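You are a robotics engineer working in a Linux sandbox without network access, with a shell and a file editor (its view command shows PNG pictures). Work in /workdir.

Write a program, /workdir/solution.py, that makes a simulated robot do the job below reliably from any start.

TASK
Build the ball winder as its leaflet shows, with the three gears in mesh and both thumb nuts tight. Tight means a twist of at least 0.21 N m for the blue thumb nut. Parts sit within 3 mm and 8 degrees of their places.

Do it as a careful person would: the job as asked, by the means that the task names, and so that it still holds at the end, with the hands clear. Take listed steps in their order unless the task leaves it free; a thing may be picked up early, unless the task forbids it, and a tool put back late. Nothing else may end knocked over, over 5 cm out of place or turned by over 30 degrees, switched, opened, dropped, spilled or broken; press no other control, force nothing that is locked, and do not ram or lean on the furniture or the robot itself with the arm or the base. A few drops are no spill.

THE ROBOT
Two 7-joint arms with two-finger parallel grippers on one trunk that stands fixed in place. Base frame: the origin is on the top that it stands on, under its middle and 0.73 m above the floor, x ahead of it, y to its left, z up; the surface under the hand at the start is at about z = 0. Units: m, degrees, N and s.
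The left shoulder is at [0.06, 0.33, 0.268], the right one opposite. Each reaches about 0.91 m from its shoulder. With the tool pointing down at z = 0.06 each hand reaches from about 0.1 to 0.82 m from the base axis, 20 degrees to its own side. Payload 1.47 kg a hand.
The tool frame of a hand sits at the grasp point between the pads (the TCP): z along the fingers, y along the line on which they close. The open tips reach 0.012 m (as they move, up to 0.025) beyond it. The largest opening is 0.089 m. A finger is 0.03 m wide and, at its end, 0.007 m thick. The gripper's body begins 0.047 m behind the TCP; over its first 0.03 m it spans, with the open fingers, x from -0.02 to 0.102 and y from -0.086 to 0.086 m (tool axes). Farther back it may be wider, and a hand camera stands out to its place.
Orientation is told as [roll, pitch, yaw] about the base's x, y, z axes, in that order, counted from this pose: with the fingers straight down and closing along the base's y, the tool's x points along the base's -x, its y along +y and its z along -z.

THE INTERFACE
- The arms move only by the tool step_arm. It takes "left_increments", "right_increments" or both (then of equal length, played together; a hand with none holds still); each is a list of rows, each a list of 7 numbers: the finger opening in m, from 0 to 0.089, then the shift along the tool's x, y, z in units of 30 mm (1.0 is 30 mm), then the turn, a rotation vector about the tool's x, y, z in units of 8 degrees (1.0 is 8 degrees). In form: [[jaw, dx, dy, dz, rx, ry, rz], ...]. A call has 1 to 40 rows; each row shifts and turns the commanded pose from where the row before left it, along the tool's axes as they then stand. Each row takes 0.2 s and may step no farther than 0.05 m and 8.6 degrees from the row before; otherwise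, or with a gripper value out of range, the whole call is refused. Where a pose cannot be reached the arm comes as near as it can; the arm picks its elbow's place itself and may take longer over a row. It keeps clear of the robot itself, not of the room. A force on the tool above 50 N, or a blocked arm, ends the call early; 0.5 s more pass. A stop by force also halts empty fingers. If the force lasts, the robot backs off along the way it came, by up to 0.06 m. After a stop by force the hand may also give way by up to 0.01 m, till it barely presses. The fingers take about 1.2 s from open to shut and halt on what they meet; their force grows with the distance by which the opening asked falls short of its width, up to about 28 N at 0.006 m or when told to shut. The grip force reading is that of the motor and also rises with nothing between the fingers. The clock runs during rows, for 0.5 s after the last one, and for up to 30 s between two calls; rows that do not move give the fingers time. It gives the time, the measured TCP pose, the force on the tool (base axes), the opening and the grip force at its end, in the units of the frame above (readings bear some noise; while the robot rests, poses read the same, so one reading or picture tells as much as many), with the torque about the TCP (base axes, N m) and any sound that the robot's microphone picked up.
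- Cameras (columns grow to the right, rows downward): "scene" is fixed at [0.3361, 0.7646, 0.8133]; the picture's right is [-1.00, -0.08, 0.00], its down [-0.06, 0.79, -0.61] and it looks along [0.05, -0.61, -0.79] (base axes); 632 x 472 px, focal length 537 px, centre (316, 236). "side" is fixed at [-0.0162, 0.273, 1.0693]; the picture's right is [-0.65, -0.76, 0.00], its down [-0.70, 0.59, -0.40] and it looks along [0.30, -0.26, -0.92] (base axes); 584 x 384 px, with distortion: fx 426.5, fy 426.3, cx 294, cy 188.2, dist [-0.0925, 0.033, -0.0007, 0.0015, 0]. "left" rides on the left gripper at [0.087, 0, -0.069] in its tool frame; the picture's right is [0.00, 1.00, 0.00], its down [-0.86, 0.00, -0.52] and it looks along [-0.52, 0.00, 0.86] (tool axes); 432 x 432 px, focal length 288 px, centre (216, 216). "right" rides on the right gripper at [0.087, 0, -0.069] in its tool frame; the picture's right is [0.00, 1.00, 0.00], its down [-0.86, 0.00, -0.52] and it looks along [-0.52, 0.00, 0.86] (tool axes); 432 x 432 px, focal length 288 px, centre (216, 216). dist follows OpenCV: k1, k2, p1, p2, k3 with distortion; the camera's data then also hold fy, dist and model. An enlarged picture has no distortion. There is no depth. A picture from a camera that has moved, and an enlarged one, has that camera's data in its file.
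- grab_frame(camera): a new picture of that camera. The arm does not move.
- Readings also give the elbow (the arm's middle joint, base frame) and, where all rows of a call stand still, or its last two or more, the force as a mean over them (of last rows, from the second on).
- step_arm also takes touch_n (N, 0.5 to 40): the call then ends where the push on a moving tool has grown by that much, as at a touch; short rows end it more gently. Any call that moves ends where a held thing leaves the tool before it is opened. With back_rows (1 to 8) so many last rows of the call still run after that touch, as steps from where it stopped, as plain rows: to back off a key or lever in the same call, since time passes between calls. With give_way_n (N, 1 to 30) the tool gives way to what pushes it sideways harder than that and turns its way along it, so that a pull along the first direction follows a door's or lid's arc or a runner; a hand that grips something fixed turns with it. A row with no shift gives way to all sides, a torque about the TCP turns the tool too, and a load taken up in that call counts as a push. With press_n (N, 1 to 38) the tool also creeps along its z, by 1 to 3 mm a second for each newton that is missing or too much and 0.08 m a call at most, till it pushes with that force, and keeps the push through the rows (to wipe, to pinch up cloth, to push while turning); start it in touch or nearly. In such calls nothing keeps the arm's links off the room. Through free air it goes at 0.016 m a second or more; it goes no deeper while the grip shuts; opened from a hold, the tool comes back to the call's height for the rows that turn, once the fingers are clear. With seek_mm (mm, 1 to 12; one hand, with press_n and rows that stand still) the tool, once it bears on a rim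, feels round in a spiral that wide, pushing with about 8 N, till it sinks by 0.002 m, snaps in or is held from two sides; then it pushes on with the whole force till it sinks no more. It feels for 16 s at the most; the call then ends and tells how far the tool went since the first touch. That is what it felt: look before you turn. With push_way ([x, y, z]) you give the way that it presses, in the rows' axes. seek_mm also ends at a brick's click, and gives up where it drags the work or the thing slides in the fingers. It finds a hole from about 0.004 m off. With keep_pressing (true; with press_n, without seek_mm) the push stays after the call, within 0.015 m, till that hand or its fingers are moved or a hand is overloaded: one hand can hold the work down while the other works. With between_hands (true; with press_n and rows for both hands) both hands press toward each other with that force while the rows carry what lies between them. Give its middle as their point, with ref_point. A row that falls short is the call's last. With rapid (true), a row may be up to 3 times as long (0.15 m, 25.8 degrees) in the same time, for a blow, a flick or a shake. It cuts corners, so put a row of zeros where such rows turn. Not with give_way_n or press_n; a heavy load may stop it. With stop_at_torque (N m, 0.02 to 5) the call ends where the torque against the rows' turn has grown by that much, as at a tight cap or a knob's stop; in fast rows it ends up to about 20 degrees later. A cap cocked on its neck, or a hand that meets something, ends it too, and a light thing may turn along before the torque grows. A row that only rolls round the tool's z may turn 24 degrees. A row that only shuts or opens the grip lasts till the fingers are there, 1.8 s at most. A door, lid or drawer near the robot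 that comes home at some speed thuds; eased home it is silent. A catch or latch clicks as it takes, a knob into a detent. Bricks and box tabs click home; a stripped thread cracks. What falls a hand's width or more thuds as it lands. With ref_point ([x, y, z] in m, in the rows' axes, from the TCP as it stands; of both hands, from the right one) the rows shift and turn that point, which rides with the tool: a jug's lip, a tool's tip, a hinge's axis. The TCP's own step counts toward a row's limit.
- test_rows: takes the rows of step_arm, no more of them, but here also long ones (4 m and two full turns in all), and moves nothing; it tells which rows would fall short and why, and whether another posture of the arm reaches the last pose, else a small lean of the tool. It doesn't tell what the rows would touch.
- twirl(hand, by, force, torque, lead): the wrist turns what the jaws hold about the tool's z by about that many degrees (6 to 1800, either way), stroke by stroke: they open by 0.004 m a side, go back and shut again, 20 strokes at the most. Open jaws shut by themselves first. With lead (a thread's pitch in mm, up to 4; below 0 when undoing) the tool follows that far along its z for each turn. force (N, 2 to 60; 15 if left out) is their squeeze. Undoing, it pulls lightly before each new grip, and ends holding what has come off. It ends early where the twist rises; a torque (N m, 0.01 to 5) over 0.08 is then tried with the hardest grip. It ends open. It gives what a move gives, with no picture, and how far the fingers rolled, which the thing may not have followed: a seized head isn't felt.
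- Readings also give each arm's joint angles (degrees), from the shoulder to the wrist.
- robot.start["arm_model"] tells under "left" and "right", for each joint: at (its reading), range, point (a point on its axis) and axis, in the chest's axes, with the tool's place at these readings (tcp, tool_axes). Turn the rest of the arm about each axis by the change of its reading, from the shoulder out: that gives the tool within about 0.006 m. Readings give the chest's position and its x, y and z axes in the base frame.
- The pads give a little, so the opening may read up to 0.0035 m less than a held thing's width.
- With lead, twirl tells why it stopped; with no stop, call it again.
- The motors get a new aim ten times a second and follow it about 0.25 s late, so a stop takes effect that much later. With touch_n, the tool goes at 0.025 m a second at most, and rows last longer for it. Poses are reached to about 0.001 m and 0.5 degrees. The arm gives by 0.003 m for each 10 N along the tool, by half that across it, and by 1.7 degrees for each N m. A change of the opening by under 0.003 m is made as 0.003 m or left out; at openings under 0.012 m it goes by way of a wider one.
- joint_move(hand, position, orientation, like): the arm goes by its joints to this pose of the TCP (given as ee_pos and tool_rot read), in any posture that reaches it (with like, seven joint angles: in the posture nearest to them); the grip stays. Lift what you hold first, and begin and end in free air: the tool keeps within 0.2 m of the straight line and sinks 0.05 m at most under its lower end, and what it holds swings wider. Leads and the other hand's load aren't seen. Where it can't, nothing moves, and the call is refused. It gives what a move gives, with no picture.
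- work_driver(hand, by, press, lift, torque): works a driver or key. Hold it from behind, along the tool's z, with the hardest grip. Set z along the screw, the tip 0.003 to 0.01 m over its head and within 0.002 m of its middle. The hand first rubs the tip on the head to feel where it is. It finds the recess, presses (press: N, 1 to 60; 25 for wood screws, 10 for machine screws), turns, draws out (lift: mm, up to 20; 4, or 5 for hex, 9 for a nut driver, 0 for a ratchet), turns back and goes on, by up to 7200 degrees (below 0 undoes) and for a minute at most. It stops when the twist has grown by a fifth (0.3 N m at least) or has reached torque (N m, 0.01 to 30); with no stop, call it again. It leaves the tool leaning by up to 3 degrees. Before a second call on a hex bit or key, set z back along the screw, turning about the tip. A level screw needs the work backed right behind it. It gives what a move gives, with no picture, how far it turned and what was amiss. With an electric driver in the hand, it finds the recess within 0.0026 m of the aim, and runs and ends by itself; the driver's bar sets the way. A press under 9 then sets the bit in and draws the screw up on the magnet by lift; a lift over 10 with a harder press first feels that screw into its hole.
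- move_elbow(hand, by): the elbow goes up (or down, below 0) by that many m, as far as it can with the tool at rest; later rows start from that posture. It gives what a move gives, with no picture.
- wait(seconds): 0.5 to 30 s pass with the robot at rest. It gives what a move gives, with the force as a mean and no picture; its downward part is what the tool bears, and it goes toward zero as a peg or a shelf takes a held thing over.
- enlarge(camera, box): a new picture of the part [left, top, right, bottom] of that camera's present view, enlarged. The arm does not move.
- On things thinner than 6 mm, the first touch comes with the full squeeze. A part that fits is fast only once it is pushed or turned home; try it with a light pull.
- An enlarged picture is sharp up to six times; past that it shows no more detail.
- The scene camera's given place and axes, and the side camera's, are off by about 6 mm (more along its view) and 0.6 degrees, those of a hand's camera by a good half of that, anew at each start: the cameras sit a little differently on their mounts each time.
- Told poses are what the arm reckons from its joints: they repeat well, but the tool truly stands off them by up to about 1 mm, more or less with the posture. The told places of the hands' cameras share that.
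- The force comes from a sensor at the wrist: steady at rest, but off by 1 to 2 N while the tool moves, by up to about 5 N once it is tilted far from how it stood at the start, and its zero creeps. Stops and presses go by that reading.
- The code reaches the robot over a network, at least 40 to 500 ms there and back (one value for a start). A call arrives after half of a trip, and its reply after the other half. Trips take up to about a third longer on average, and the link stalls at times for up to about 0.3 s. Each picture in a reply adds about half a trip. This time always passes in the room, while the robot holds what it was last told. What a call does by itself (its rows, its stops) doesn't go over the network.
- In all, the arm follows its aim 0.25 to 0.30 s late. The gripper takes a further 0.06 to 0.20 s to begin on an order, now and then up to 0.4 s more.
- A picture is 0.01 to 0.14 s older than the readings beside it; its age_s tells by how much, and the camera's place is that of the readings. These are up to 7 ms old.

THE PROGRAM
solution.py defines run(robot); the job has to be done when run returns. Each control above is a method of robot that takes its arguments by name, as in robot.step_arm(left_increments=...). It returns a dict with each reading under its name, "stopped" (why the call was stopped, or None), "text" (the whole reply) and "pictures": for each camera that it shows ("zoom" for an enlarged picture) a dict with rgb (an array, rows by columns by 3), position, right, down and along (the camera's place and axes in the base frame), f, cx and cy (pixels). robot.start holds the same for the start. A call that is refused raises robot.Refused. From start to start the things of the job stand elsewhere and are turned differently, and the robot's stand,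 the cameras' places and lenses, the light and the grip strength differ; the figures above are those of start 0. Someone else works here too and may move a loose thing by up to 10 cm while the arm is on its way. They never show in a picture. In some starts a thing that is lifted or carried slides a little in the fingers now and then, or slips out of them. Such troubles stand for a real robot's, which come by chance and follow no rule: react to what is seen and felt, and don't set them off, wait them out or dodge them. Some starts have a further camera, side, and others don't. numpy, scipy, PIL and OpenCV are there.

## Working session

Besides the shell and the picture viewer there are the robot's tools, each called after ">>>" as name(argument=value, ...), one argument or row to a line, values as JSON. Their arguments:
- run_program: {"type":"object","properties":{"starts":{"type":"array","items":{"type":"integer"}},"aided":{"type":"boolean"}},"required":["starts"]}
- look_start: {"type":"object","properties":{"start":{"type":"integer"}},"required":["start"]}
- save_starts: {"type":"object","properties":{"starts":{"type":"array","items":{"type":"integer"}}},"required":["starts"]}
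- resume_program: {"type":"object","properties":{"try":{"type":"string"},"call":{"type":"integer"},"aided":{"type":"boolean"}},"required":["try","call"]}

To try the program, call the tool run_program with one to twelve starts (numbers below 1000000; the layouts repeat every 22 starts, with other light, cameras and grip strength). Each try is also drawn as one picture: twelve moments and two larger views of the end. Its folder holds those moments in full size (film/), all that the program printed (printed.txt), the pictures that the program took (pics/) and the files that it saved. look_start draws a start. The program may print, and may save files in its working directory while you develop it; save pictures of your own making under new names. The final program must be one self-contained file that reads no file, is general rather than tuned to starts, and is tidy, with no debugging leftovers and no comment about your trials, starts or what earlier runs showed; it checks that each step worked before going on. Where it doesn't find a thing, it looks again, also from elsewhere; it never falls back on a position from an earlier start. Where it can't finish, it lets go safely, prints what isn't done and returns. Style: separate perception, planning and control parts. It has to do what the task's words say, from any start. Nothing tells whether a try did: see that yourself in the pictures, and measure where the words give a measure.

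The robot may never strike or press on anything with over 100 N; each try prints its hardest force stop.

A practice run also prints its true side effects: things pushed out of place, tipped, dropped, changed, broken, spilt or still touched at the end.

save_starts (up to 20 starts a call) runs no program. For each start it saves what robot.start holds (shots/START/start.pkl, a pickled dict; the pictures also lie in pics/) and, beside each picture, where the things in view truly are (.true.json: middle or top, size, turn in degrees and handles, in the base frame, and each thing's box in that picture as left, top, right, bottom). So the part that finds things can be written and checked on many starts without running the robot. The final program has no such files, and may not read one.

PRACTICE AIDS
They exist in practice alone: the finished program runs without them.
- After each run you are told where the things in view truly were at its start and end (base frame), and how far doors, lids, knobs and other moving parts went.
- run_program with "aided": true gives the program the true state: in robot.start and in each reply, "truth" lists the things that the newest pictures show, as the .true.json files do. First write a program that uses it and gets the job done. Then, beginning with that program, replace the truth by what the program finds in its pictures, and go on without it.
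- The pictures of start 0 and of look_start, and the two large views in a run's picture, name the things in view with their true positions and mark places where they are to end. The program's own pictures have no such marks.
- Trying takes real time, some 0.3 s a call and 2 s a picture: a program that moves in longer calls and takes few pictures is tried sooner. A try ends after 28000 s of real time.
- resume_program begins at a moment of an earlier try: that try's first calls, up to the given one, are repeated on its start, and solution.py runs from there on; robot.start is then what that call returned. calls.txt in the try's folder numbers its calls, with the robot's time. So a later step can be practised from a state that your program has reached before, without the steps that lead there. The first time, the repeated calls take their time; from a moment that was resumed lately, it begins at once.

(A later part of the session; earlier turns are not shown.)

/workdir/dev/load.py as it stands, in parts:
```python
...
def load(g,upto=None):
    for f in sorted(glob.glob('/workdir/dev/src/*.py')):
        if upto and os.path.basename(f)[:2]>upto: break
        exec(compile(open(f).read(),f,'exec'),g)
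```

```bash
cd /workdir/dev; cat src/20_view.py src/24_fit.py
```

```text
# =============================================================================
# PERCEPTION
# =============================================================================

CAMERA_IN_TOOL = make_pose([0.087, 0, -0.069],
                           np.array([[0, 1, 0], unit([-0.8556, 0, -0.5177]),
                                     unit([-0.5177, 0, 0.8556])]).T)
TINTS = np.array([[1, -1, 0], [0, -0.8, 0.8], [0.053, 0.053, 0.053]], np.float32)
EDGE_COLOURS = np.array([[0.2, 0.35, 0.15], [0.9, -0.9, 0], [0.4, 0.4, -0.8]], np.float32)


def tints(rgb):
    """Colours as two ratios, which hardly depend on the light, and a weakly weighted brightness."""
    return np.log(np.asarray(rgb, np.float32) + 8) @ TINTS.T


@functools.cache
def colour_odds(material):
    """How likely the material is to show each colour of a 64 x 64 x 64 table."""
    scatter, *shades = MATERIALS[material]
    shades = tints(shades)
    colours = tints(np.indices((64, 64, 64)).reshape(3, -1).T * 4 + 1.5)
    misses = []
    for start, run in zip(shades, np.diff(shades, axis=0)):
        share = np.clip((colours - start) @ run / (run @ run), 0, 1)
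        misses.append(((colours - start - share[:, None] * run) ** 2).sum(1))
    volume = scatter ** 2 * (distance(shades[0], shades[-1]) + 2.7 * scatter)
    return (1 + np.min(misses, axis=0) / (2 * scatter) ** 2) ** -3 / volume


@functools.cache
def likeness_table(material):
    """From 0 to 1: how much each colour speaks for the material, before each of the BACKDROPS."""
    own = colour_odds(material) + 0.09 * colour_odds("steel") * (material in GLOSSY)
    others = np.max([colour_odds(m) for m in MATERIALS if m != material and m not in BACKDROPS[-1]], axis=0)
    rivals = [0.12 * others + sum(colour_odds(m) for m in grounds if m != material) for grounds in BACKDROPS]
    return np.array([own / (own + rival) for rival in rivals], np.float32)


@dataclass
class Optics:
    """How one camera differs from its data sheet, and the base's pose once that is known."""
    mount_error: np.ndarray = field(default_factory=lambda: np.eye(4))
    gains: np.ndarray = field(default_factory=lambda: np.ones(3))
    base: np.ndarray = None

    def balance_on_mat(self, views):
        """Set the colour gains so that the mat shows its usual tint."""
        pixels = np.vstack([view.rgb[(view.backdrop == 0) & ~view.hidden][::7] for view in views])
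        cast = np.median(tints(pixels), 0) - tints(MATERIALS["mat"][2])
        self.gains = np.exp(np.linalg.solve(TINTS, -cast * [1, 1, 0]))


class View:
    """A picture together with the pose of the camera that took it.

    The screens are (shape, pose) pairs of things that stand in the camera's way.
    """

    def __init__(self, picture, optics, screens=()):
        self.picture, self.optics = picture, optics
        self.rgb = picture["rgb"]
        self.f = picture["f"]
        self.centre = np.array([picture["cx"], picture["cy"]]) - 0.5
        self.size = np.array(self.rgb.shape[1::-1])
        axes = np.array([picture["right"], picture["down"], picture["along"]], float).T
        self.told = make_pose(picture["position"], Rotation.from_matrix(axes).as_matrix())
        self.pose = self.told @ optics.mount_error
        self.screens = [screen for screen in screens if self.may_show(*screen)]
        self._smoothed, self._likeness = {}, {}

    def renewed(self):
        """The same picture under the camera's latest calibration."""
        return View(self.picture, self.optics, self.screens)

    def may_show(self, shape, pose):
        sight = apply(pose, shape.middle) - self.eye
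        half_field = angle_between(*self.rays([(0, 0), self.size])) / 2
        size = np.degrees(np.arcsin(min(1, shape.reach / np.linalg.norm(sight))))
        return size == 90 or angle_between(sight, self.rays(self.size / 2)) < half_field + size + 2

    @property
    def eye(self):
        return self.pose[:3, 3]

    @property
    def tool(self):
        return self.told @ inverse(CAMERA_IN_TOOL)

    def project(self, points):
        local = (np.asarray(points) - self.eye) @ self.pose[:3, :3]
        return self.centre + self.f * local[..., :2] / np.maximum(local[..., 2:], 1e-3)

    def rays(self, pixels):
        flat = (np.asarray(pixels, float) - self.centre) / self.f
        return unit(np.concatenate([flat, np.ones_like(flat[..., :1])], -1) @ self.pose[:3, :3].T)

    def on_level(self, pixels, z):
        rays = self.rays(pixels)
        return self.eye + rays * (z - self.eye[2]) / np.minimum(rays[..., 2:], -1e-3)

    def inside(self, pixels, border=2):
        return ((pixels >= border) & (pixels <= self.size - 1 - border)).all(-1)

    def scale(self, point):
        """Pixels per metre at a point."""
        return self.f / max((point - self.eye) @ self.pose[:3, 2], 1e-3)

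    def smoothed(self, sigma):
        """The picture as brightness and two colour differences, blurred."""
        if sigma not in self._smoothed:
            opponent = self.rgb.astype(np.float32) @ EDGE_COLOURS.T
            self._smoothed[sigma] = cv2.GaussianBlur(opponent, (0, 0), sigma)
        return self._smoothed[sigma]

    def likeness(self, material):
        if material not in self._likeness:
            self._likeness = {material: likeness_table(material).ravel()[self.colour_numbers]}
        return self._likeness[material]

    def colour_numbers(self):
        """Each pixel's place in a likeness table."""
        soft = cv2.GaussianBlur(self.rgb, (0, 0), 0.8)
        balanced = np.clip(np.where(soft > 250, soft, (soft + 8.0) * self.optics.gains - 8), 0, 255)
        return np.dstack([self.backdrop, balanced // 4]).astype(np.int32) @ 64 ** np.arange(3, -1, -1, np.int32)

    def backdrop(self):
        """For each pixel, which of the BACKDROPS it shows where no part stands."""
        labels = np.full(self.rgb.shape[:2], len(BACKDROPS) - 1, np.uint8)
        if self.optics.base is not None:
            pixels = np.indices(labels.shape)[::-1].transpose(1, 2, 0)
            off_mat = beyond(MAT_AREA, self.optics.base, self.on_level(pixels, MAT_LEVEL))
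            labels[off_mat < -2 * MM], labels[off_mat > 6 * MM] = 0, 1
            labels[self.mask([(BASE_SHAPE, self.optics.base)], MM)] = len(BACKDROPS) - 1
        return labels

    def mask(self, things, grow=0.0, above=-1.0):
        """The silhouette, grown by some metres, of what reaches above a level of some (shape, pose) pairs."""
        mask = np.zeros(self.rgb.shape[:2], np.uint8)
        for shape, pose in things:
            if not self.may_show(shape, pose):
                continue
            rim = int(round(2 * grow * min(self.scale(apply(pose, shape.middle)), 25 * self.f)))
            for solid in shape.solids:
                corners = apply(pose, solid)
                if corners[:, 2].max() > above and ((corners - self.eye) @ self.pose[:3, 2]).min() > 3 * MM:
                    paint_hull(mask, self.project(corners), rim)
        return mask > 0

    def free(self, screens, ground, grow=0.0):
        """The pixels in which nothing known can hide a thing that lies at a ground level."""
        return ~(self.hidden | self.mask(screens, grow, ground + 5 * MM))

    def hidden(self):
        return self.mask(self.screens, 2.5 * MM)


def paint_hull(mask, pixels, rim=0):
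    hull = cv2.convexHull((np.clip(pixels, -5e4, 5e4) * 8).round().astype(np.int32))
    cv2.fillConvexPoly(mask, hull, 1, shift=3)
    if rim > 1:
        cv2.polylines(mask, [hull], True, 1, rim, shift=3)


def sample(image, pixels):
    pixels = pixels.astype(np.float32)
    return cv2.remap(image, pixels[..., 0], pixels[..., 1], cv2.INTER_LINEAR,
                     borderMode=cv2.BORDER_REPLICATE)


@dataclass
class Edges:
    """The edges of a shape that one view should show."""
    index: np.ndarray      # which of the shape's edge samples
    points: np.ndarray
    pixels: np.ndarray
    normals: np.ndarray    # across the edge in the picture; outward on the outline
    outline: np.ndarray
    weights: np.ndarray    # length in pixels that each sample stands for
    plain: np.ndarray      # false on mirrors


def screens_before(view, shape, pose, screens, margin=0.0):
    """Those of the view's own screens, and of the given ones, that may hide some of a shape."""
    middle = apply(pose, shape.middle)
    return [(other, place) for other, place in (*view.screens, *screens)
            if other.may_hide(*apply(inverse(place), [view.eye, middle]), shape.reach + margin)]


def expected_edges(view, shape, pose, screens):
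    index, outline = shape.visible_edges(apply(inverse(pose), view.eye))
    points = apply(pose, shape.points[index])
    pixels = view.project(points)
    keep = view.inside(pixels, 3)
    for other, place in screens:
        local = inverse(place)
        keep[keep] = ~other.crossings(apply(local, view.eye), apply(local, points[keep]), 0.25 * MM)[0]
    index, outline, points, pixels = index[keep], outline[keep], points[keep], pixels[keep]
    steps = (shape.tangents[index] * shape.lengths[index, None]) @ pose[:3, :3].T
    along = view.project(points + steps) - pixels
    normals = unit(along[:, ::-1] * [1, -1])
    outward = (shape.left[index] + shape.right[index]) @ pose[:3, :3].T
    flip = ((view.project(points + 0.1 * MM * outward) - pixels) * normals).sum(1) < 0
    normals[flip] *= -1
    return Edges(index, points, pixels, normals, outline, np.linalg.norm(along, axis=1), shape.plain[index])


def edge_profiles(view, edges, reach):
    """Look across each expected edge, up to reach pixels away.

    Returns the offsets and pixels looked at, the contrast at each, and how strong an edge peaks there.
    """
    step = 1.0 if reach > 5 else 0.5
    offsets = np.arange(-reach - 2 * step, reach + 2.1 * step, step)
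    line = edges.pixels[:, None] + offsets[:, None] * edges.normals[:, None]
    side = (edges.normals[:, ::-1] * [1, -1])[:, None]
    image = view.smoothed(1.5 if reach > 5 else 0.9)
    before, after = sample(image, line - 1.2 * side), sample(image, line + 1.2 * side)
    colours = (before + after) / 2
    gain = np.sqrt(60 / (colours[:, 1:-1, 0] + 25))
    across = np.linalg.norm(colours[:, 2:] - colours[:, :-2], axis=2) / (2 * step) * gain
    lengthways = np.linalg.norm(after - before, axis=2)[:, 1:-1] / 2.4 * gain
    peaks = (across[:, 1:-1] >= across[:, :-2]) & (across[:, 1:-1] > across[:, 2:])
    return offsets[2:-2], line[:, 2:-2], across, np.maximum(across - 1.5 * lengthways, 0)[:, 1:-1] * peaks


def edge_quality(strength):
    return strength ** 2 / (strength ** 2 + 4.0)


def find_edges(view, edges, reach, colour=None):
    """Look across each expected edge for the real one, up to reach pixels away.

    With a colour, only the outline counts: where that material ends or, for the mat, begins.
    Returns the offsets in pixels and a confidence from 0 to 1.
    """
    offsets, line, across, strength = edge_profiles(view, edges, reach)
    step, quality = offsets[1] - offsets[0], edge_quality(strength)
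    merit = quality * (1 + strength) ** 0.3 * np.exp(-0.5 * (offsets / (0.6 * reach)) ** 2)
    if colour:
        inside = (sample(view.likeness(colour), line) - 0.5) * (-1 if colour == "mat" else 1)
        gain = np.cumsum(inside, axis=1) * step
        quality *= edges.outline[:, None] * np.exp((gain - gain.max(1, keepdims=True)) / 2.5)
        merit = quality * (1 + strength) ** 0.3
    best = merit.argmax(1)
    rows = np.arange(len(best))
    low, peak, high = (across[rows, best + k] for k in range(3))
    fraction = np.clip(0.5 * (low - high) / np.minimum(low - 2 * peak + high, -1e-6), -0.5, 0.5)
    return offsets[best] + fraction * step, quality[rows, best]


def edge_gradients(view, edges):
    """How each edge sample moves across its edge, in pixels, as its point moves."""
    local = (edges.points - view.eye) @ view.pose[:3, :3]
    slope = -(edges.normals * local[:, :2]).sum(1) / local[:, 2]
    return (np.column_stack([edges.normals, slope]) * view.f / local[:, 2:]) @ view.pose[:3, :3].T


def edge_weights(edges, offsets, confidence, reach):
    agreement = 1 / (1 + (offsets / (0.35 * reach)) ** 2)
    return confidence * agreement * np.minimum(edges.weights, 12) / 12 * np.where(edges.outline, 1, 0.6)


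def twisted(twist):
    """The pose that a shift, twist[:3], and a rotation vector, twist[3:], lead to."""
    return make_pose(twist[:3], rotation(twist[3:]))


WOBBLE = 0.5 * MM           # how far the tool stands off its told pose, posture by posture
MOUNT_SPREAD = np.array([3 * MM, 3 * MM, 6 * MM, 0.006, 0.006, 0.006])


def spread(sideways, upward, tilt, spin):
    """How far a pose may be off, along and about its own axes, in mm and degrees."""
    return np.concatenate([np.array([sideways, sideways, upward]) * MM, np.radians([tilt, tilt, spin])])


class Fit:
    """Brings a shape's edges onto the edges in some views, by least squares.

    The doubt holds along and about the axes of a frame, by default at the
    shape's middle.  Riders are further (shape, pose) pairs that move with it.
    Besides the pose the fit finds each view's wobble and, when calibrating, a
    correction to the mount of the camera that took the views.
    """

    def __init__(self, shape, pose, views, doubt, screens=(), frame=None, riders=(),
                 wobble=WOBBLE, calibrating=False):
        self.pieces, self.views = [(shape, pose), *riders], views
        self.frame = pose @ make_pose(shape.middle) if frame is None else frame
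        self.screens = [[screens_before(view, *piece, [*screens, *self.pieces[:i], *self.pieces[i + 1:]], doubt[0])
                         for i, piece in enumerate(self.pieces)] for view in views]
        mount = MOUNT_SPREAD if calibrating else np.zeros(6)
        self.prior = np.maximum(np.concatenate([doubt, mount, np.full(3 * len(views), wobble)]), 1e-7) ** -2.0
        self.values = np.zeros(len(self.prior))
        self.support = self.seen = 0.0

    @property
    def motion(self):
        return self.frame @ twisted(self.values[:6]) @ inverse(self.frame)

    @property
    def pose(self):
        return self.motion @ self.pieces[0][1]

    @property
    def mount_change(self):
        return twisted(self.values[6:12])

    def motion_in(self, number):
        """How the shape seems to have moved, as seen in one of the views."""
        camera = self.views[number].pose
        wobbled = shifted(self.motion, self.values[12 + 3 * number:15 + 3 * number])
        return camera @ inverse(self.mount_change) @ inverse(camera) @ wobbled

    def _edges(self, body=None):
        """For each view and piece: the edges expected, the pixels per metre there, and their rows."""
        for number, (view, screens) in enumerate(zip(self.views, self.screens)):
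            for (shape, pose), before in zip(self.pieces, screens):
                edges = expected_edges(view, body or shape, self.motion_in(number) @ pose, before)
                if len(edges.points) >= 5:
                    yield view, edges, view.scale(edges.points.mean(0)), self._rows(number, edges)

    def search(self, limits):
        """Try a grid of motions within these limits, and take the one that meets the most edges."""
        lever = np.repeat([1, self.pieces[0][0].reach], 3)
        counts = np.ceil(limits * lever / (0.3 * MM))
        while np.prod(2 * counts + 1) > 5000:
            counts = np.ceil(counts * 0.9 - 0.5).clip(counts > 0)
        grid = np.array(list(itertools.product(*(np.arange(-n, n + 1) * limit / max(n, 1)
                                                 for n, limit in zip(counts, limits)))), np.float32)
        tolerance = 0.6 * (limits * lever / np.maximum(counts, 1)).max()
        votes = np.zeros(len(grid))
        for view, edges, scale, rows in self._edges():
            moves = rows[:, :6].astype(np.float32) @ grid.T
            offsets, _, _, strength = edge_profiles(view, edges, float(np.abs(moves).max()) + 2)
            step = offsets[1] - offsets[0]
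            blur = np.hypot(tolerance * scale, 0.7) / step
            met = cv2.GaussianBlur(edge_quality(strength), (int(2.5 * blur) * 2 + 1, 1), blur) * blur
            index = ((moves - offsets[0]) / step + 0.5).astype(np.int32)
            share = edges.weights / scale * np.where(edges.outline, 1, 0.6)
            votes += share @ np.take_along_axis(np.minimum(met, 0.4), index, axis=1)
        votes *= 1 - 0.04 * ((grid / np.maximum(limits, 1e-9)) ** 2).sum(1)
        self.values[:6] += grid[votes.argmax()] * (votes.max() > 0)
        return self

    def refine(self, *reaches_mm, colour=None, body=None):
        """One step for each reach, the distance within which edges are looked for.

        With a colour, only the outline counts; with a body, only that piece of the shape.
        """
        for reach in reaches_mm:
            normal, pull = np.diag(self.prior), -self.prior * self.values
            matched = self.seen = 0.0
            for view, edges, scale, rows in self._edges(body):
                pixels = max(2.0, reach * MM * scale)
                offsets, confidence = find_edges(view, edges, pixels, colour)
                weights = edge_weights(edges, offsets, confidence, pixels)
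                normal += rows.T @ (rows * weights[:, None])
                pull += rows.T @ (weights * offsets)
                share = edges.weights / scale * np.where(edges.outline, 1, 0.3)
                met = confidence * np.exp(-0.5 * (offsets / (0.6 + 0.15 * MM * scale)) ** 2)
                matched += share @ met
                self.seen += share @ np.where(edges.plain, 1, np.sqrt(met))
            self.values = self.values + np.linalg.solve(normal, pull)
            self.support = matched / max(self.seen, 1e-9)
            self.errors = np.sqrt(np.diag(np.linalg.inv(normal)))  #DBG
        return self

    def _rows(self, number, edges):
        """How each edge sample moves in a view as each of the values changes."""
        view = self.views[number]
        slopes, own, camera = edge_gradients(view, edges), self.frame[:3, :3], view.pose[:3, :3]
        pivot = self.frame[:3, 3] + own @ self.values[:3]
        rows = np.zeros((len(slopes), len(self.values)))
        rows[:, :12] = np.hstack([slopes @ own, np.cross(edges.points - pivot, slopes) @ own,
                                  -slopes @ camera, -np.cross(edges.points - view.eye, slopes) @ camera])
        rows[:, 12 + 3 * number:15 + 3 * number] = slopes
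        return rows
```

```bash
cd /workdir/runs; grep -h calibrated 03*/notes.txt 02[5-9]*/notes.txt | cut -c1-140; ls 036_start208 | head -30
```

```text
#37 calibrated left (345.39 40.57 29.70) tilt 0.05@-179 yaw -0.1 (-1.17 -1.27 0.52) tilt 0.12@-135 yaw 0.3
#86 calibrated right (345.44 40.07 28.92) tilt 0.04@86 yaw -0.1 (-0.64 1.90 6.09) tilt 0.04@-117 yaw -0.0
#29 calibrated left (295.64 38.96 28.74) tilt 0.08@85 yaw 0.1 (1.73 2.57 2.70) tilt 0.37@-41 yaw 0.3
#76 calibrated right (295.07 39.88 28.89) tilt 0.04@124 yaw 0.0 (-0.76 -1.15 3.21) tilt 0.41@98 yaw -0.1
#39 calibrated left (344.28 38.87 29.26) tilt 0.05@119 yaw 0.1 (-0.69 -0.59 4.66) tilt 0.14@-120 yaw -0.2
#88 calibrated right (344.03 39.91 30.18) tilt 0.01@-104 yaw -0.1 (1.57 -0.06 -2.66) tilt 0.24@-135 yaw -0.2
#36 calibrated left (344.94 -60.14 28.92) tilt 0.04@-169 yaw -0.0 (-1.82 -1.88 0.73) tilt 0.18@-21 yaw 0.2
#87 calibrated right (344.11 -59.64 29.25) tilt 0.06@108 yaw -0.0 (-5.18 2.22 -0.69) tilt 0.63@-100 yaw -0.1
#36 calibrated left (345.37 -9.53 29.45) tilt 0.04@174 yaw -0.1 (2.16 3.60 1.81) tilt 0.27@170 yaw -0.1
#87 calibrated right (345.69 -10.50 29.02) tilt 0.04@67 yaw -0.1 (1.92 1.25 -1.97) tilt 0.20@75 yaw 0.1
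#42 calibrated left (345.31 -60.19 30.49) tilt 0.06@-172 yaw -0.0 (-0.79 1.60 -3.55) tilt 0.35@-138 yaw 0.5
#93 calibrated right (344.26 -60.17 28.94) tilt 0.05@168 yaw 0.0 (2.18 -0.10 3.15) tilt 0.29@174 yaw -0.1
#28 calibrated left (294.62 89.24 29.15) tilt 0.05@71 yaw -0.0 (-0.06 1.22 2.01) tilt 0.35@-57 yaw 0.2
#75 calibrated right (294.24 89.68 29.20) tilt 0.01@168 yaw -0.0 (-0.55 0.36 7.59) tilt 0.42@105 yaw -0.2
#38 calibrated left (344.41 -10.22 29.18) tilt 0.01@-75 yaw 0.1 (-0.79 2.23 4.77) tilt 0.44@163 yaw 0.1
#89 calibrated right (344.21 -10.06 28.82) tilt 0.03@-62 yaw -0.1 (0.31 0.76 -8.49) tilt 0.17@-62 yaw -0.2
#36 calibrated left (345.15 -10.97 29.16) tilt 0.08@139 yaw 0.1 (-0.80 3.13 7.25) tilt 0.41@-100 yaw 0.4
#88 calibrated right (344.69 -9.75 28.32) tilt 0.03@-115 yaw 0.1 (-1.00 -0.57 -5.89) tilt 0.29@-162 yaw 0.2
#42 calibrated left (345.35 -60.26 30.63) tilt 0.05@-174 yaw -0.0 (-0.74 1.76 -3.62) tilt 0.37@-140 yaw 0.5
#93 calibrated right (344.19 -60.10 29.27) tilt 0.04@178 yaw 0.0 (2.42 -0.16 2.94) tilt 0.30@177 yaw -0.0
#36 calibrated left (344.96 39.77 28.49) tilt 0.02@52 yaw 0.1 (0.01 3.18 -5.75) tilt 0.40@14 yaw -0.1
#87 calibrated right (344.71 38.96 29.29) tilt 0.07@94 yaw -0.1 (1.58 1.49 -1.54) tilt 0.36@-178 yaw -0.1
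#36 calibrated left (345.21 -10.18 29.41) tilt 0.10@-160 yaw -0.1 (-0.64 -0.16 -0.23) tilt 0.10@-171 yaw 0.2
#86 calibrated right (344.86 -9.53 29.31) tilt 0.12@-152 yaw 0.1 (-1.17 -0.54 -0.36) tilt 0.06@163 yaw 0.1
#37 calibrated left (344.91 -10.83 28.92) tilt 0.10@53 yaw 0.0 (-1.41 0.42 -2.66) tilt 0.29@-55 yaw 0.0
#87 calibrated right (344.43 -10.24 29.32) tilt 0.09@18 yaw 0.0 (1.95 -1.23 -0.76) tilt 0.26@-84 yaw -0.0
#28 calibrated left (294.02 40.36 29.72) tilt 0.00@42 yaw -0.1 (-3.74 2.33 4.75) tilt 0.16@164 yaw 0.0
#75 calibrated right (294.53 40.23 28.08) tilt 0.06@121 yaw -0.1 (-2.03 1.45 0.29) tilt 0.07@18 yaw 0.1
#42 calibrated left (345.36 -60.31 30.93) tilt 0.05@-174 yaw -0.0 (-0.91 1.91 -4.10) tilt 0.34@-139 yaw 0.5
#93 calibrated right (344.22 -60.03 29.31) tilt 0.05@170 yaw 0.0 (2.46 -0.04 2.87) tilt 0.31@176 yaw -0.0
#36 calibrated left (344.93 39.79 29.02) tilt 0.00@46 yaw 0.0 (0.20 3.38 -6.09) tilt 0.37@14 yaw -0.1
#87 calibrated right (344.65 38.95 29.05) tilt 0.07@93 yaw -0.1 (1.43 1.22 -1.36) tilt 0.33@-179 yaw -0.1
#36 calibrated left (345.10 -10.24 29.19) tilt 0.10@-149 yaw -0.0 (-0.83 -0.30 -0.12) tilt 0.07@-179 yaw 0.2
#86 calibrated right (344.89 -9.56 29.13) tilt 0.13@-159 yaw 0.1 (-1.27 -0.58 -0.18) tilt 0.05@141 yaw 0.0
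#37 calibrated left (344.95 -10.75 29.19) tilt 0.11@50 yaw -0.0 (-1.27 0.44 -2.81) tilt 0.27@-57 yaw 0.1
#87 calibrated right (344.27 -10.34 29.36) tilt 0.08@30 yaw 0.0 (1.86 -1.47 -0.96) tilt 0.23@-85 yaw -0.0
#37 calibrated left (344.26 38.72 29.39) tilt 0.03@108 yaw -0.1 (-1.90 2.11 0.43) tilt 0.28@-148 yaw -0.2
#86 calibrated right (344.99 39.21 28.92) tilt 0.01@145 yaw 0.0 (0.10 -0.51 1.00) tilt 0.09@93 yaw 0.3
#37 calibrated left (345.08 39.84 29.65) tilt 0.04@-3 yaw -0.1 (0.20 -1.61 -1.68) tilt 0.25@-98 yaw -0.1
#86 calibrated right (344.87 40.14 29.23) tilt 0.09@-35 yaw -0.1 (-0.73 0.46 -4.75) tilt 0.03@-12 yaw -0.1
#42 calibrated left (345.44 -60.10 30.79) tilt 0.06@-167 yaw -0.1 (-0.76 1.83 -3.75) tilt 0.36@-143 yaw 0.5
#93 calibrated right (344.28 -60.14 28.76) tilt 0.04@174 yaw 0.0 (2.35 -0.21 3.25) tilt 0.31@175 yaw -0.1
#36 calibrated left (345.02 39.68 28.66) tilt 0.01@77 yaw 0.0 (0.22 3.24 -5.91) tilt 0.36@15 yaw -0.1
#87 calibrated right (344.73 39.12 29.23) tilt 0.07@96 yaw -0.1 (1.52 1.34 -1.49) tilt 0.33@-178 yaw -0.1
#36 calibrated left (345.01 -10.02 29.53) tilt 0.11@-149 yaw -0.0 (-0.55 -0.30 -0.41) tilt 0.08@-178 yaw 0.2
#86 calibrated right (344.89 -9.44 29.43) tilt 0.13@-158 yaw 0.1 (-1.10 -0.44 -0.37) tilt 0.07@144 yaw 0.0
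#37 calibrated left (344.80 -10.77 29.07) tilt 0.11@53 yaw -0.1 (-1.15 0.52 -2.73) tilt 0.28@-63 yaw 0.1
#87 calibrated right (344.44 -10.40 29.20) tilt 0.10@25 yaw 0.1 (1.62 -1.21 -0.65) tilt 0.25@-80 yaw -0.1
#37 calibrated left (344.29 38.71 29.45) tilt 0.05@95 yaw -0.1 (-1.81 2.04 0.40) tilt 0.28@-150 yaw -0.2
#86 calibrated right (344.96 39.15 29.28) tilt 0.02@121 yaw 0.1 (0.12 -0.33 0.86) tilt 0.08@90 yaw 0.3
#37 calibrated left (345.34 39.72 29.73) tilt 0.03@0 yaw -0.1 (-0.03 -1.36 -1.63) tilt 0.25@-97 yaw -0.1
#86 calibrated right (345.07 40.10 28.84) tilt 0.08@-32 yaw -0.1 (-0.68 0.37 -4.28) tilt 0.01@7 yaw -0.1
#42 calibrated left (345.54 -60.17 30.53) tilt 0.06@-163 yaw 0.0 (-0.92 1.81 -3.49) tilt 0.32@-136 yaw 0.5
#93 calibrated right (344.20 -60.17 29.07) tilt 0.04@155 yaw 0.1 (2.33 -0.14 2.94) tilt 0.31@176 yaw -0.1
#37 calibrated left (344.83 -10.69 29.21) tilt 0.09@55 yaw -0.0 (-1.31 0.49 -2.89) tilt 0.30@-57 yaw 0.1
#87 calibrated right (344.29 -10.21 29.33) tilt 0.09@28 yaw 0.1 (1.85 -1.39 -0.67) tilt 0.23@-80 yaw -0.1
#37 calibrated left (344.39 38.73 29.15) tilt 0.04@126 yaw -0.0 (-1.91 2.07 0.60) tilt 0.25@-149 yaw -0.2
#86 calibrated right (344.93 39.15 28.98) tilt 0.02@174 yaw 0.0 (0.02 -0.64 1.09) tilt 0.10@86 yaw 0.3
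#37 calibrated left (345.30 39.71 29.74) tilt 0.03@-33 yaw -0.1 (-0.06 -1.36 -1.81) tilt 0.25@-93 yaw -0.1
#86 calibrated right (344.83 40.11 29.08) tilt 0.10@-37 yaw -0.1 (-0.79 0.44 -4.55) tilt 0.04@-42 yaw -0.1
#42 calibrated left (345.38 -60.14 30.66) tilt 0.06@176 yaw -0.0 (-0.73 1.68 -3.76) tilt 0.35@-142 yaw 0.5
#93 calibrated right (344.39 -60.23 28.77) tilt 0.07@167 yaw 0.0 (2.34 -0.11 3.43) tilt 0.32@176 yaw -0.0
#36 calibrated left (345.18 39.88 28.81) tilt 0.01@123 yaw 0.0 (0.35 3.45 -5.86) tilt 0.37@13 yaw -0.1
#87 calibrated right (344.77 38.93 28.96) tilt 0.07@103 yaw -0.1 (1.46 1.22 -1.12) tilt 0.36@177 yaw -0.1
#37 calibrated left (344.84 -10.85 28.92) tilt 0.11@54 yaw -0.0 (-1.38 0.32 -2.65) tilt 0.28@-58 yaw 0.0
#88 calibrated right (344.37 -10.42 29.65) tilt 0.08@24 yaw 0.1 (1.62 -1.22 -0.98) tilt 0.25@-77 yaw -0.1
#37 calibrated left (344.31 38.86 29.04) tilt 0.03@126 yaw -0.1 (-1.88 1.91 0.68) tilt 0.25@-149 yaw -0.2
#86 calibrated right (344.99 39.21 28.82) tilt 0.02@134 yaw 0.1 (0.12 -0.61 1.10) tilt 0.10@88 yaw 0.3
#41 calibrated left (345.31 -60.68 29.19) tilt 0.03@146 yaw 0.1 (-0.30 0.46 1.01) tilt 0.23@6 yaw 0.3
#93 calibrated right (345.66 -61.32 29.10) tilt 0.10@153 yaw 0.1 (1.59 1.47 2.52) tilt 0.16@-165 yaw -0.4
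#30 calibrated left (294.83 90.35 28.57) tilt 0.01@102 yaw -0.1 (-0.90 0.17 -5.07) tilt 0.20@178 yaw -0.2
#77 calibrated right (294.66 91.42 28.22) tilt 0.09@-111 yaw 0.0 (-1.85 0.53 -4.30) tilt 0.24@-24 yaw 0.2
#38 calibrated left (344.47 -10.04 29.45) tilt 0.05@171 yaw 0.0 (2.07 -2.70 3.29) tilt 0.26@-95 yaw 0.2
#88 calibrated right (344.28 -9.82 28.60) tilt 0.06@158 yaw 0.1 (1.25 -0.47 5.27) tilt 0.29@-129 yaw 0.0
#36 calibrated left (345.56 -9.19 29.77) tilt 0.07@-171 yaw 0.0 (-0.15 1.86 -3.17) tilt 0.50@-81 yaw -0.2
#87 calibrated right (345.16 -9.41 28.88) tilt 0.05@155 yaw 0.1 (2.39 -1.96 9.04) tilt 0.37@-66 yaw -0.1
#43 calibrated left (345.32 -60.59 29.96) tilt 0.04@-79 yaw -0.0 (2.23 -0.30 -13.00) tilt 0.20@131 yaw -0.2
#95 calibrated right (344.89 -60.33 28.38) tilt 0.02@-12 yaw -0.0 (1.30 -2.66 -2.36) tilt 0.33@103 yaw 0.2
#37 calibrated left (344.90 38.70 29.78) tilt 0.09@155 yaw -0.2 (-1.67 0.71 -3.89) tilt 0.35@-30 yaw -0.1
#91 calibrated right (344.26 40.19 28.45) tilt 0.06@-23 yaw -0.3 (-0.16 -4.97 -0.11) tilt 0.36@-37 yaw -0.1
#37 calibrated left (344.70 -9.43 29.35) tilt 0.07@-159 yaw -0.1 (0.43 1.88 -1.26) tilt 0.35@-109 yaw -0.1
#88 calibrated right (344.43 -9.78 29.37) tilt 0.05@116 yaw -0.0 (-0.14 -1.56 9.67) tilt 0.24@6 yaw 0.1
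#41 calibrated left (344.85 -59.23 29.38) tilt 0.06@174 yaw -0.2 (0.15 1.85 0.11) tilt 0.18@-158 yaw -0.2
#93 calibrated right (345.95 -60.08 29.18) tilt 0.09@136 yaw -0.2 (1.54 3.60 2.06) tilt 0.13@-6 yaw 0.1
#32 calibrated left (345.16 -10.48 29.65) tilt 0.04@32 yaw 0.0 (-1.17 -1.94 -0.71) tilt 0.27@46 yaw 0.2
#82 calibrated right (345.20 -10.46 29.29) tilt 0.02@34 yaw -0.0 (0.18 -0.85 -4.84) tilt 0.14@-111 yaw -0.1
#40 calibrated left (345.30 -60.68 28.90) tilt 0.02@145 yaw 0.0 (-2.19 2.21 2.03) tilt 0.06@147 yaw 0.2
#91 calibrated right (346.16 -60.29 29.95) tilt 0.09@-138 yaw -0.1 (0.71 1.20 -4.99) tilt 0.09@-64 yaw 0.1
#37 calibrated left (344.52 38.68 28.47) tilt 0.16@77 yaw -0.1 (1.03 0.89 1.74) tilt 0.28@-154 yaw 0.4
#86 calibrated right (345.01 39.12 29.37) tilt 0.12@66 yaw -0.2 (-2.91 0.47 -2.73) tilt 0.26@64 yaw 0.3
#37 calibrated left (345.88 -9.66 28.96) tilt 0.06@-127 yaw -0.1 (-0.65 -0.98 -7.36) tilt 0.05@-41 yaw -0.2
#89 calibrated right (345.42 -10.16 28.91) tilt 0.05@-177 yaw -0.2 (-0.40 -0.04 1.87) tilt 0.32@-124 yaw 0.1
#38 calibrated left (344.61 40.42 29.02) tilt 0.09@-172 yaw 0.0 (0.12 2.12 0.46) tilt 0.44@-45 yaw 0.0
#92 calibrated right (344.53 40.24 29.27) tilt 0.04@174 yaw 0.1 (0.59 -3.56 1.27) tilt 0.12@-91 yaw -0.2
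#37 calibrated left (345.36 38.99 29.65) tilt 0.01@-124 yaw -0.0 (3.03 0.59 1.11) tilt 0.03@-97 yaw 0.2
#86 calibrated right (345.07 39.10 29.28) tilt 0.04@-59 yaw -0.1 (2.89 -2.66 3.76) tilt 0.24@75 yaw -0.0
#40 calibrated left (345.83 91.17 28.87) tilt 0.07@-75 yaw 0.0 (3.34 -1.95 -3.96) tilt 0.09@-66 yaw 0.4
#96 calibrated right (344.41 89.48 28.98) tilt 0.07@83 yaw -180.0 (3.23 2.36 -0.17) tilt 0.35@143 yaw 0.3
#34 calibrated left (295.51 -9.50 29.77) tilt 0.05@-46 yaw 0.2 (3.87 -2.42 2.84) tilt 0.31@-101 yaw 0.2
#81 calibrated right (294.92 -10.34 29.32) tilt 0.03@146 yaw 0.3 (2.70 -0.42 -1.76) tilt 0.34@111 yaw 0.0
#37 calibrated left (343.92 -11.71 30.40) tilt 0.12@124 yaw -0.3 (1.52 1.96 -0.58) tilt 0.08@-21 yaw -0.0
#88 calibrated right (344.50 -10.27 29.26) tilt 0.10@117 yaw -0.1 (0.56 -0.15 2.35) tilt 0.24@-110 yaw 0.1
#33 calibrated left (295.99 90.72 29.17) tilt 0.07@-104 yaw -0.2 (2.07 -4.62 -1.43) tilt 0.31@-34 yaw -0.1
#80 calibrated right (296.00 90.66 28.67) tilt 0.06@-93 yaw -0.0 (-2.01 3.04 3.83) tilt 0.08@-60 yaw 0.0
#40 calibrated left (345.28 -60.61 28.94) tilt 0.04@126 yaw 0.0 (-2.21 2.19 1.92) tilt 0.06@147 yaw 0.1
#91 calibrated right (346.38 -60.26 29.98) tilt 0.12@-136 yaw -0.1 (0.64 1.31 -4.87) tilt 0.11@-55 yaw 0.1
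#37 calibrated left (345.90 -9.66 29.18) tilt 0.08@-134 yaw -0.1 (-0.91 -0.77 -7.52) tilt 0.08@-39 yaw -0.2
#89 calibrated right (345.67 -10.21 28.59) tilt 0.05@165 yaw -0.1 (-0.55 0.09 2.28) tilt 0.31@-118 yaw 0.0
#38 calibrated left (344.73 40.51 29.23) tilt 0.09@-176 yaw 0.0 (0.33 2.19 0.34) tilt 0.42@-45 yaw 0.0
#92 calibrated right (344.47 40.46 29.26) tilt 0.03@171 yaw 0.0 (0.76 -3.80 1.31) tilt 0.12@-99 yaw -0.2
#37 calibrated left (345.44 39.04 29.88) tilt 0.02@-171 yaw -0.0 (2.97 0.78 1.00) tilt 0.05@-97 yaw 0.1
#91 calibrated right (345.02 39.13 29.32) tilt 0.04@-44 yaw -0.1 (2.98 -2.73 3.77) tilt 0.23@78 yaw -0.0
#40 calibrated left (345.61 91.15 28.89) tilt 0.07@-68 yaw 0.1 (3.30 -2.00 -4.06) tilt 0.10@-61 yaw 0.3
#95 calibrated right (344.76 89.67 29.06) tilt 0.09@22 yaw -0.1 (3.26 2.76 -0.36) tilt 0.35@151 yaw 0.4
#34 calibrated left (295.60 -9.45 29.31) tilt 0.05@-46 yaw 0.1 (3.94 -2.55 3.17) tilt 0.32@-101 yaw 0.2
#81 calibrated right (295.13 -10.20 29.15) tilt 0.02@179 yaw 0.3 (2.85 -0.35 -1.60) tilt 0.34@107 yaw 0.0
#37 calibrated left (343.87 -11.66 30.06) tilt 0.12@125 yaw -0.3 (1.49 1.64 -0.21) tilt 0.11@-9 yaw -0.1
#88 calibrated right (344.40 -10.36 29.00) tilt 0.09@121 yaw -0.2 (0.55 -0.44 2.51) tilt 0.23@-114 yaw 0.2
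#33 calibrated left (295.93 90.82 29.37) tilt 0.04@-103 yaw -0.2 (2.23 -4.51 -1.58) tilt 0.30@-37 yaw -0.1
#80 calibrated right (295.94 90.51 28.02) tilt 0.06@-89 yaw -0.0 (-2.10 2.81 4.47) tilt 0.10@-67 yaw 0.0
#40 calibrated left (345.29 -60.35 28.98) tilt 0.03@126 yaw 0.0 (-1.95 2.14 1.80) tilt 0.07@141 yaw 0.1
#91 calibrated right (346.32 -60.34 29.90) tilt 0.09@-139 yaw -0.1 (0.90 1.11 -4.82) tilt 0.06@-78 yaw 0.1
#37 calibrated left (345.33 40.43 29.77) tilt 0.04@-166 yaw -0.1 (-1.38 -1.28 0.40) tilt 0.11@-118 yaw 0.3
#86 calibrated right (345.55 40.17 28.95) tilt 0.02@69 yaw -0.1 (-0.72 1.96 6.02) tilt 0.06@-73 yaw -0.1
#36 calibrated left (345.29 -9.73 29.63) tilt 0.06@150 yaw -0.1 (2.27 3.59 1.53) tilt 0.32@171 yaw -0.1
#87 calibrated right (345.62 -10.48 29.02) tilt 0.02@74 yaw -0.1 (1.84 1.34 -2.04) tilt 0.20@66 yaw 0.0
#34 calibrated left (295.70 -9.36 29.10) tilt 0.04@-28 yaw 0.2 (3.93 -2.70 3.41) tilt 0.31@-103 yaw 0.2
#81 calibrated right (295.18 -10.16 29.45) tilt 0.02@148 yaw 0.4 (2.92 -0.24 -1.81) tilt 0.34@106 yaw -0.0
#28 calibrated left (294.73 89.27 29.15) tilt 0.05@55 yaw -0.0 (-0.14 1.36 1.94) tilt 0.36@-56 yaw 0.2
#75 calibrated right (294.50 89.87 29.27) tilt 0.01@-162 yaw -0.0 (-0.48 0.25 7.60) tilt 0.43@105 yaw -0.2
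#37 calibrated left (343.97 -11.40 30.17) tilt 0.10@117 yaw -0.3 (1.75 1.83 -0.26) tilt 0.11@-19 yaw -0.1
#88 calibrated right (344.39 -10.39 29.11) tilt 0.09@119 yaw -0.2 (0.58 -0.42 2.39) tilt 0.23@-113 yaw 0.2
#38 calibrated left (343.85 -10.84 29.10) tilt 0.06@108 yaw -0.0 (-2.73 0.28 2.04) tilt 0.24@-85 yaw 0.0
#90 calibrated right (344.17 -9.82 28.78) tilt 0.06@141 yaw -0.0 (0.34 -1.26 -4.44) tilt 0.59@-110 yaw 0.0
#33 calibrated left (296.05 90.57 29.15) tilt 0.04@-111 yaw -0.2 (2.17 -4.71 -1.35) tilt 0.29@-33 yaw -0.1
#80 calibrated right (295.92 90.50 28.00) tilt 0.07@-100 yaw -0.1 (-2.05 2.69 4.46) tilt 0.08@-80 yaw 0.1
calls.txt
film
film.png
notes.txt
o0136_loose.jpg
o0139_loose.jpg
o0145_held.jpg
o0153_sight.jpg
o0154_held.jpg
o0162_held.jpg
o0168_sight.jpg
o0169_held.jpg
o0177_held.jpg
o0183_sight.jpg
o0184_held.jpg
o0192_held.jpg
o0202_held.jpg
o0229_study0.jpg
o0229_study1.jpg
o0229_study2.jpg
o0235_loose.jpg
o0238_loose.jpg
o0244_held.jpg
o0253_sight.jpg
o0254_held.jpg
o0258_held.jpg
o0263_seated.jpg
o0280_study0.jpg
o0280_study1.jpg
o0280_study2.jpg
```

```bash
cd /workdir/runs; ls 036_start208/pics | head; for d in 036_*; do for c in left right; do f=$(ls $d/pics/*_$c.json | head -1); python3 -c "
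import json,sys
j=json.load(open('$f')); print('$d $c', {k:v for k,v in j.items() if k not in ('position','right','down','along')})"; done; done
```

```text
000_left.json
000_left.png
000_right.json
000_right.png
000_scene.json
000_scene.png
000_side.json
000_side.png
026_left.json
026_left.png
036_start202 left {'f': 287.9, 'cx': 216.0, 'cy': 216.0, 'age_s': 0.031}
036_start202 right {'f': 287.9, 'cx': 216.0, 'cy': 216.0, 'age_s': 0.024}
036_start203 left {'f': 287.9, 'cx': 216.0, 'cy': 216.0, 'age_s': 0.019}
036_start203 right {'f': 287.9, 'cx': 216.0, 'cy': 216.0, 'age_s': 0.038}
036_start204 left {'f': 287.9, 'cx': 216.0, 'cy': 216.0, 'age_s': 0.022}
036_start204 right {'f': 287.9, 'cx': 216.0, 'cy': 216.0, 'age_s': 0.05}
036_start206 left {'f': 287.9, 'cx': 216.0, 'cy': 216.0, 'age_s': 0.082}
036_start206 right {'f': 287.9, 'cx': 216.0, 'cy': 216.0, 'age_s': 0.068}
036_start208 left {'f': 287.9, 'cx': 216.0, 'cy': 216.0, 'age_s': 0.104}
036_start208 right {'f': 287.9, 'cx': 216.0, 'cy': 216.0, 'age_s': 0.094}
036_start209 left {'f': 287.9, 'cx': 216.0, 'cy': 216.0, 'age_s': 0.037}
036_start209 right {'f': 287.9, 'cx': 216.0, 'cy': 216.0, 'age_s': 0.027}
036_start212 left {'f': 287.9, 'cx': 216.0, 'cy': 216.0, 'age_s': 0.042}
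036_start212 right {'f': 287.9, 'cx': 216.0, 'cy': 216.0, 'age_s': 0.026}
036_start214 left {'f': 287.9, 'cx': 216.0, 'cy': 216.0, 'age_s': 0.037}
036_start214 right {'f': 287.9, 'cx': 216.0, 'cy': 216.0, 'age_s': 0.02}
```

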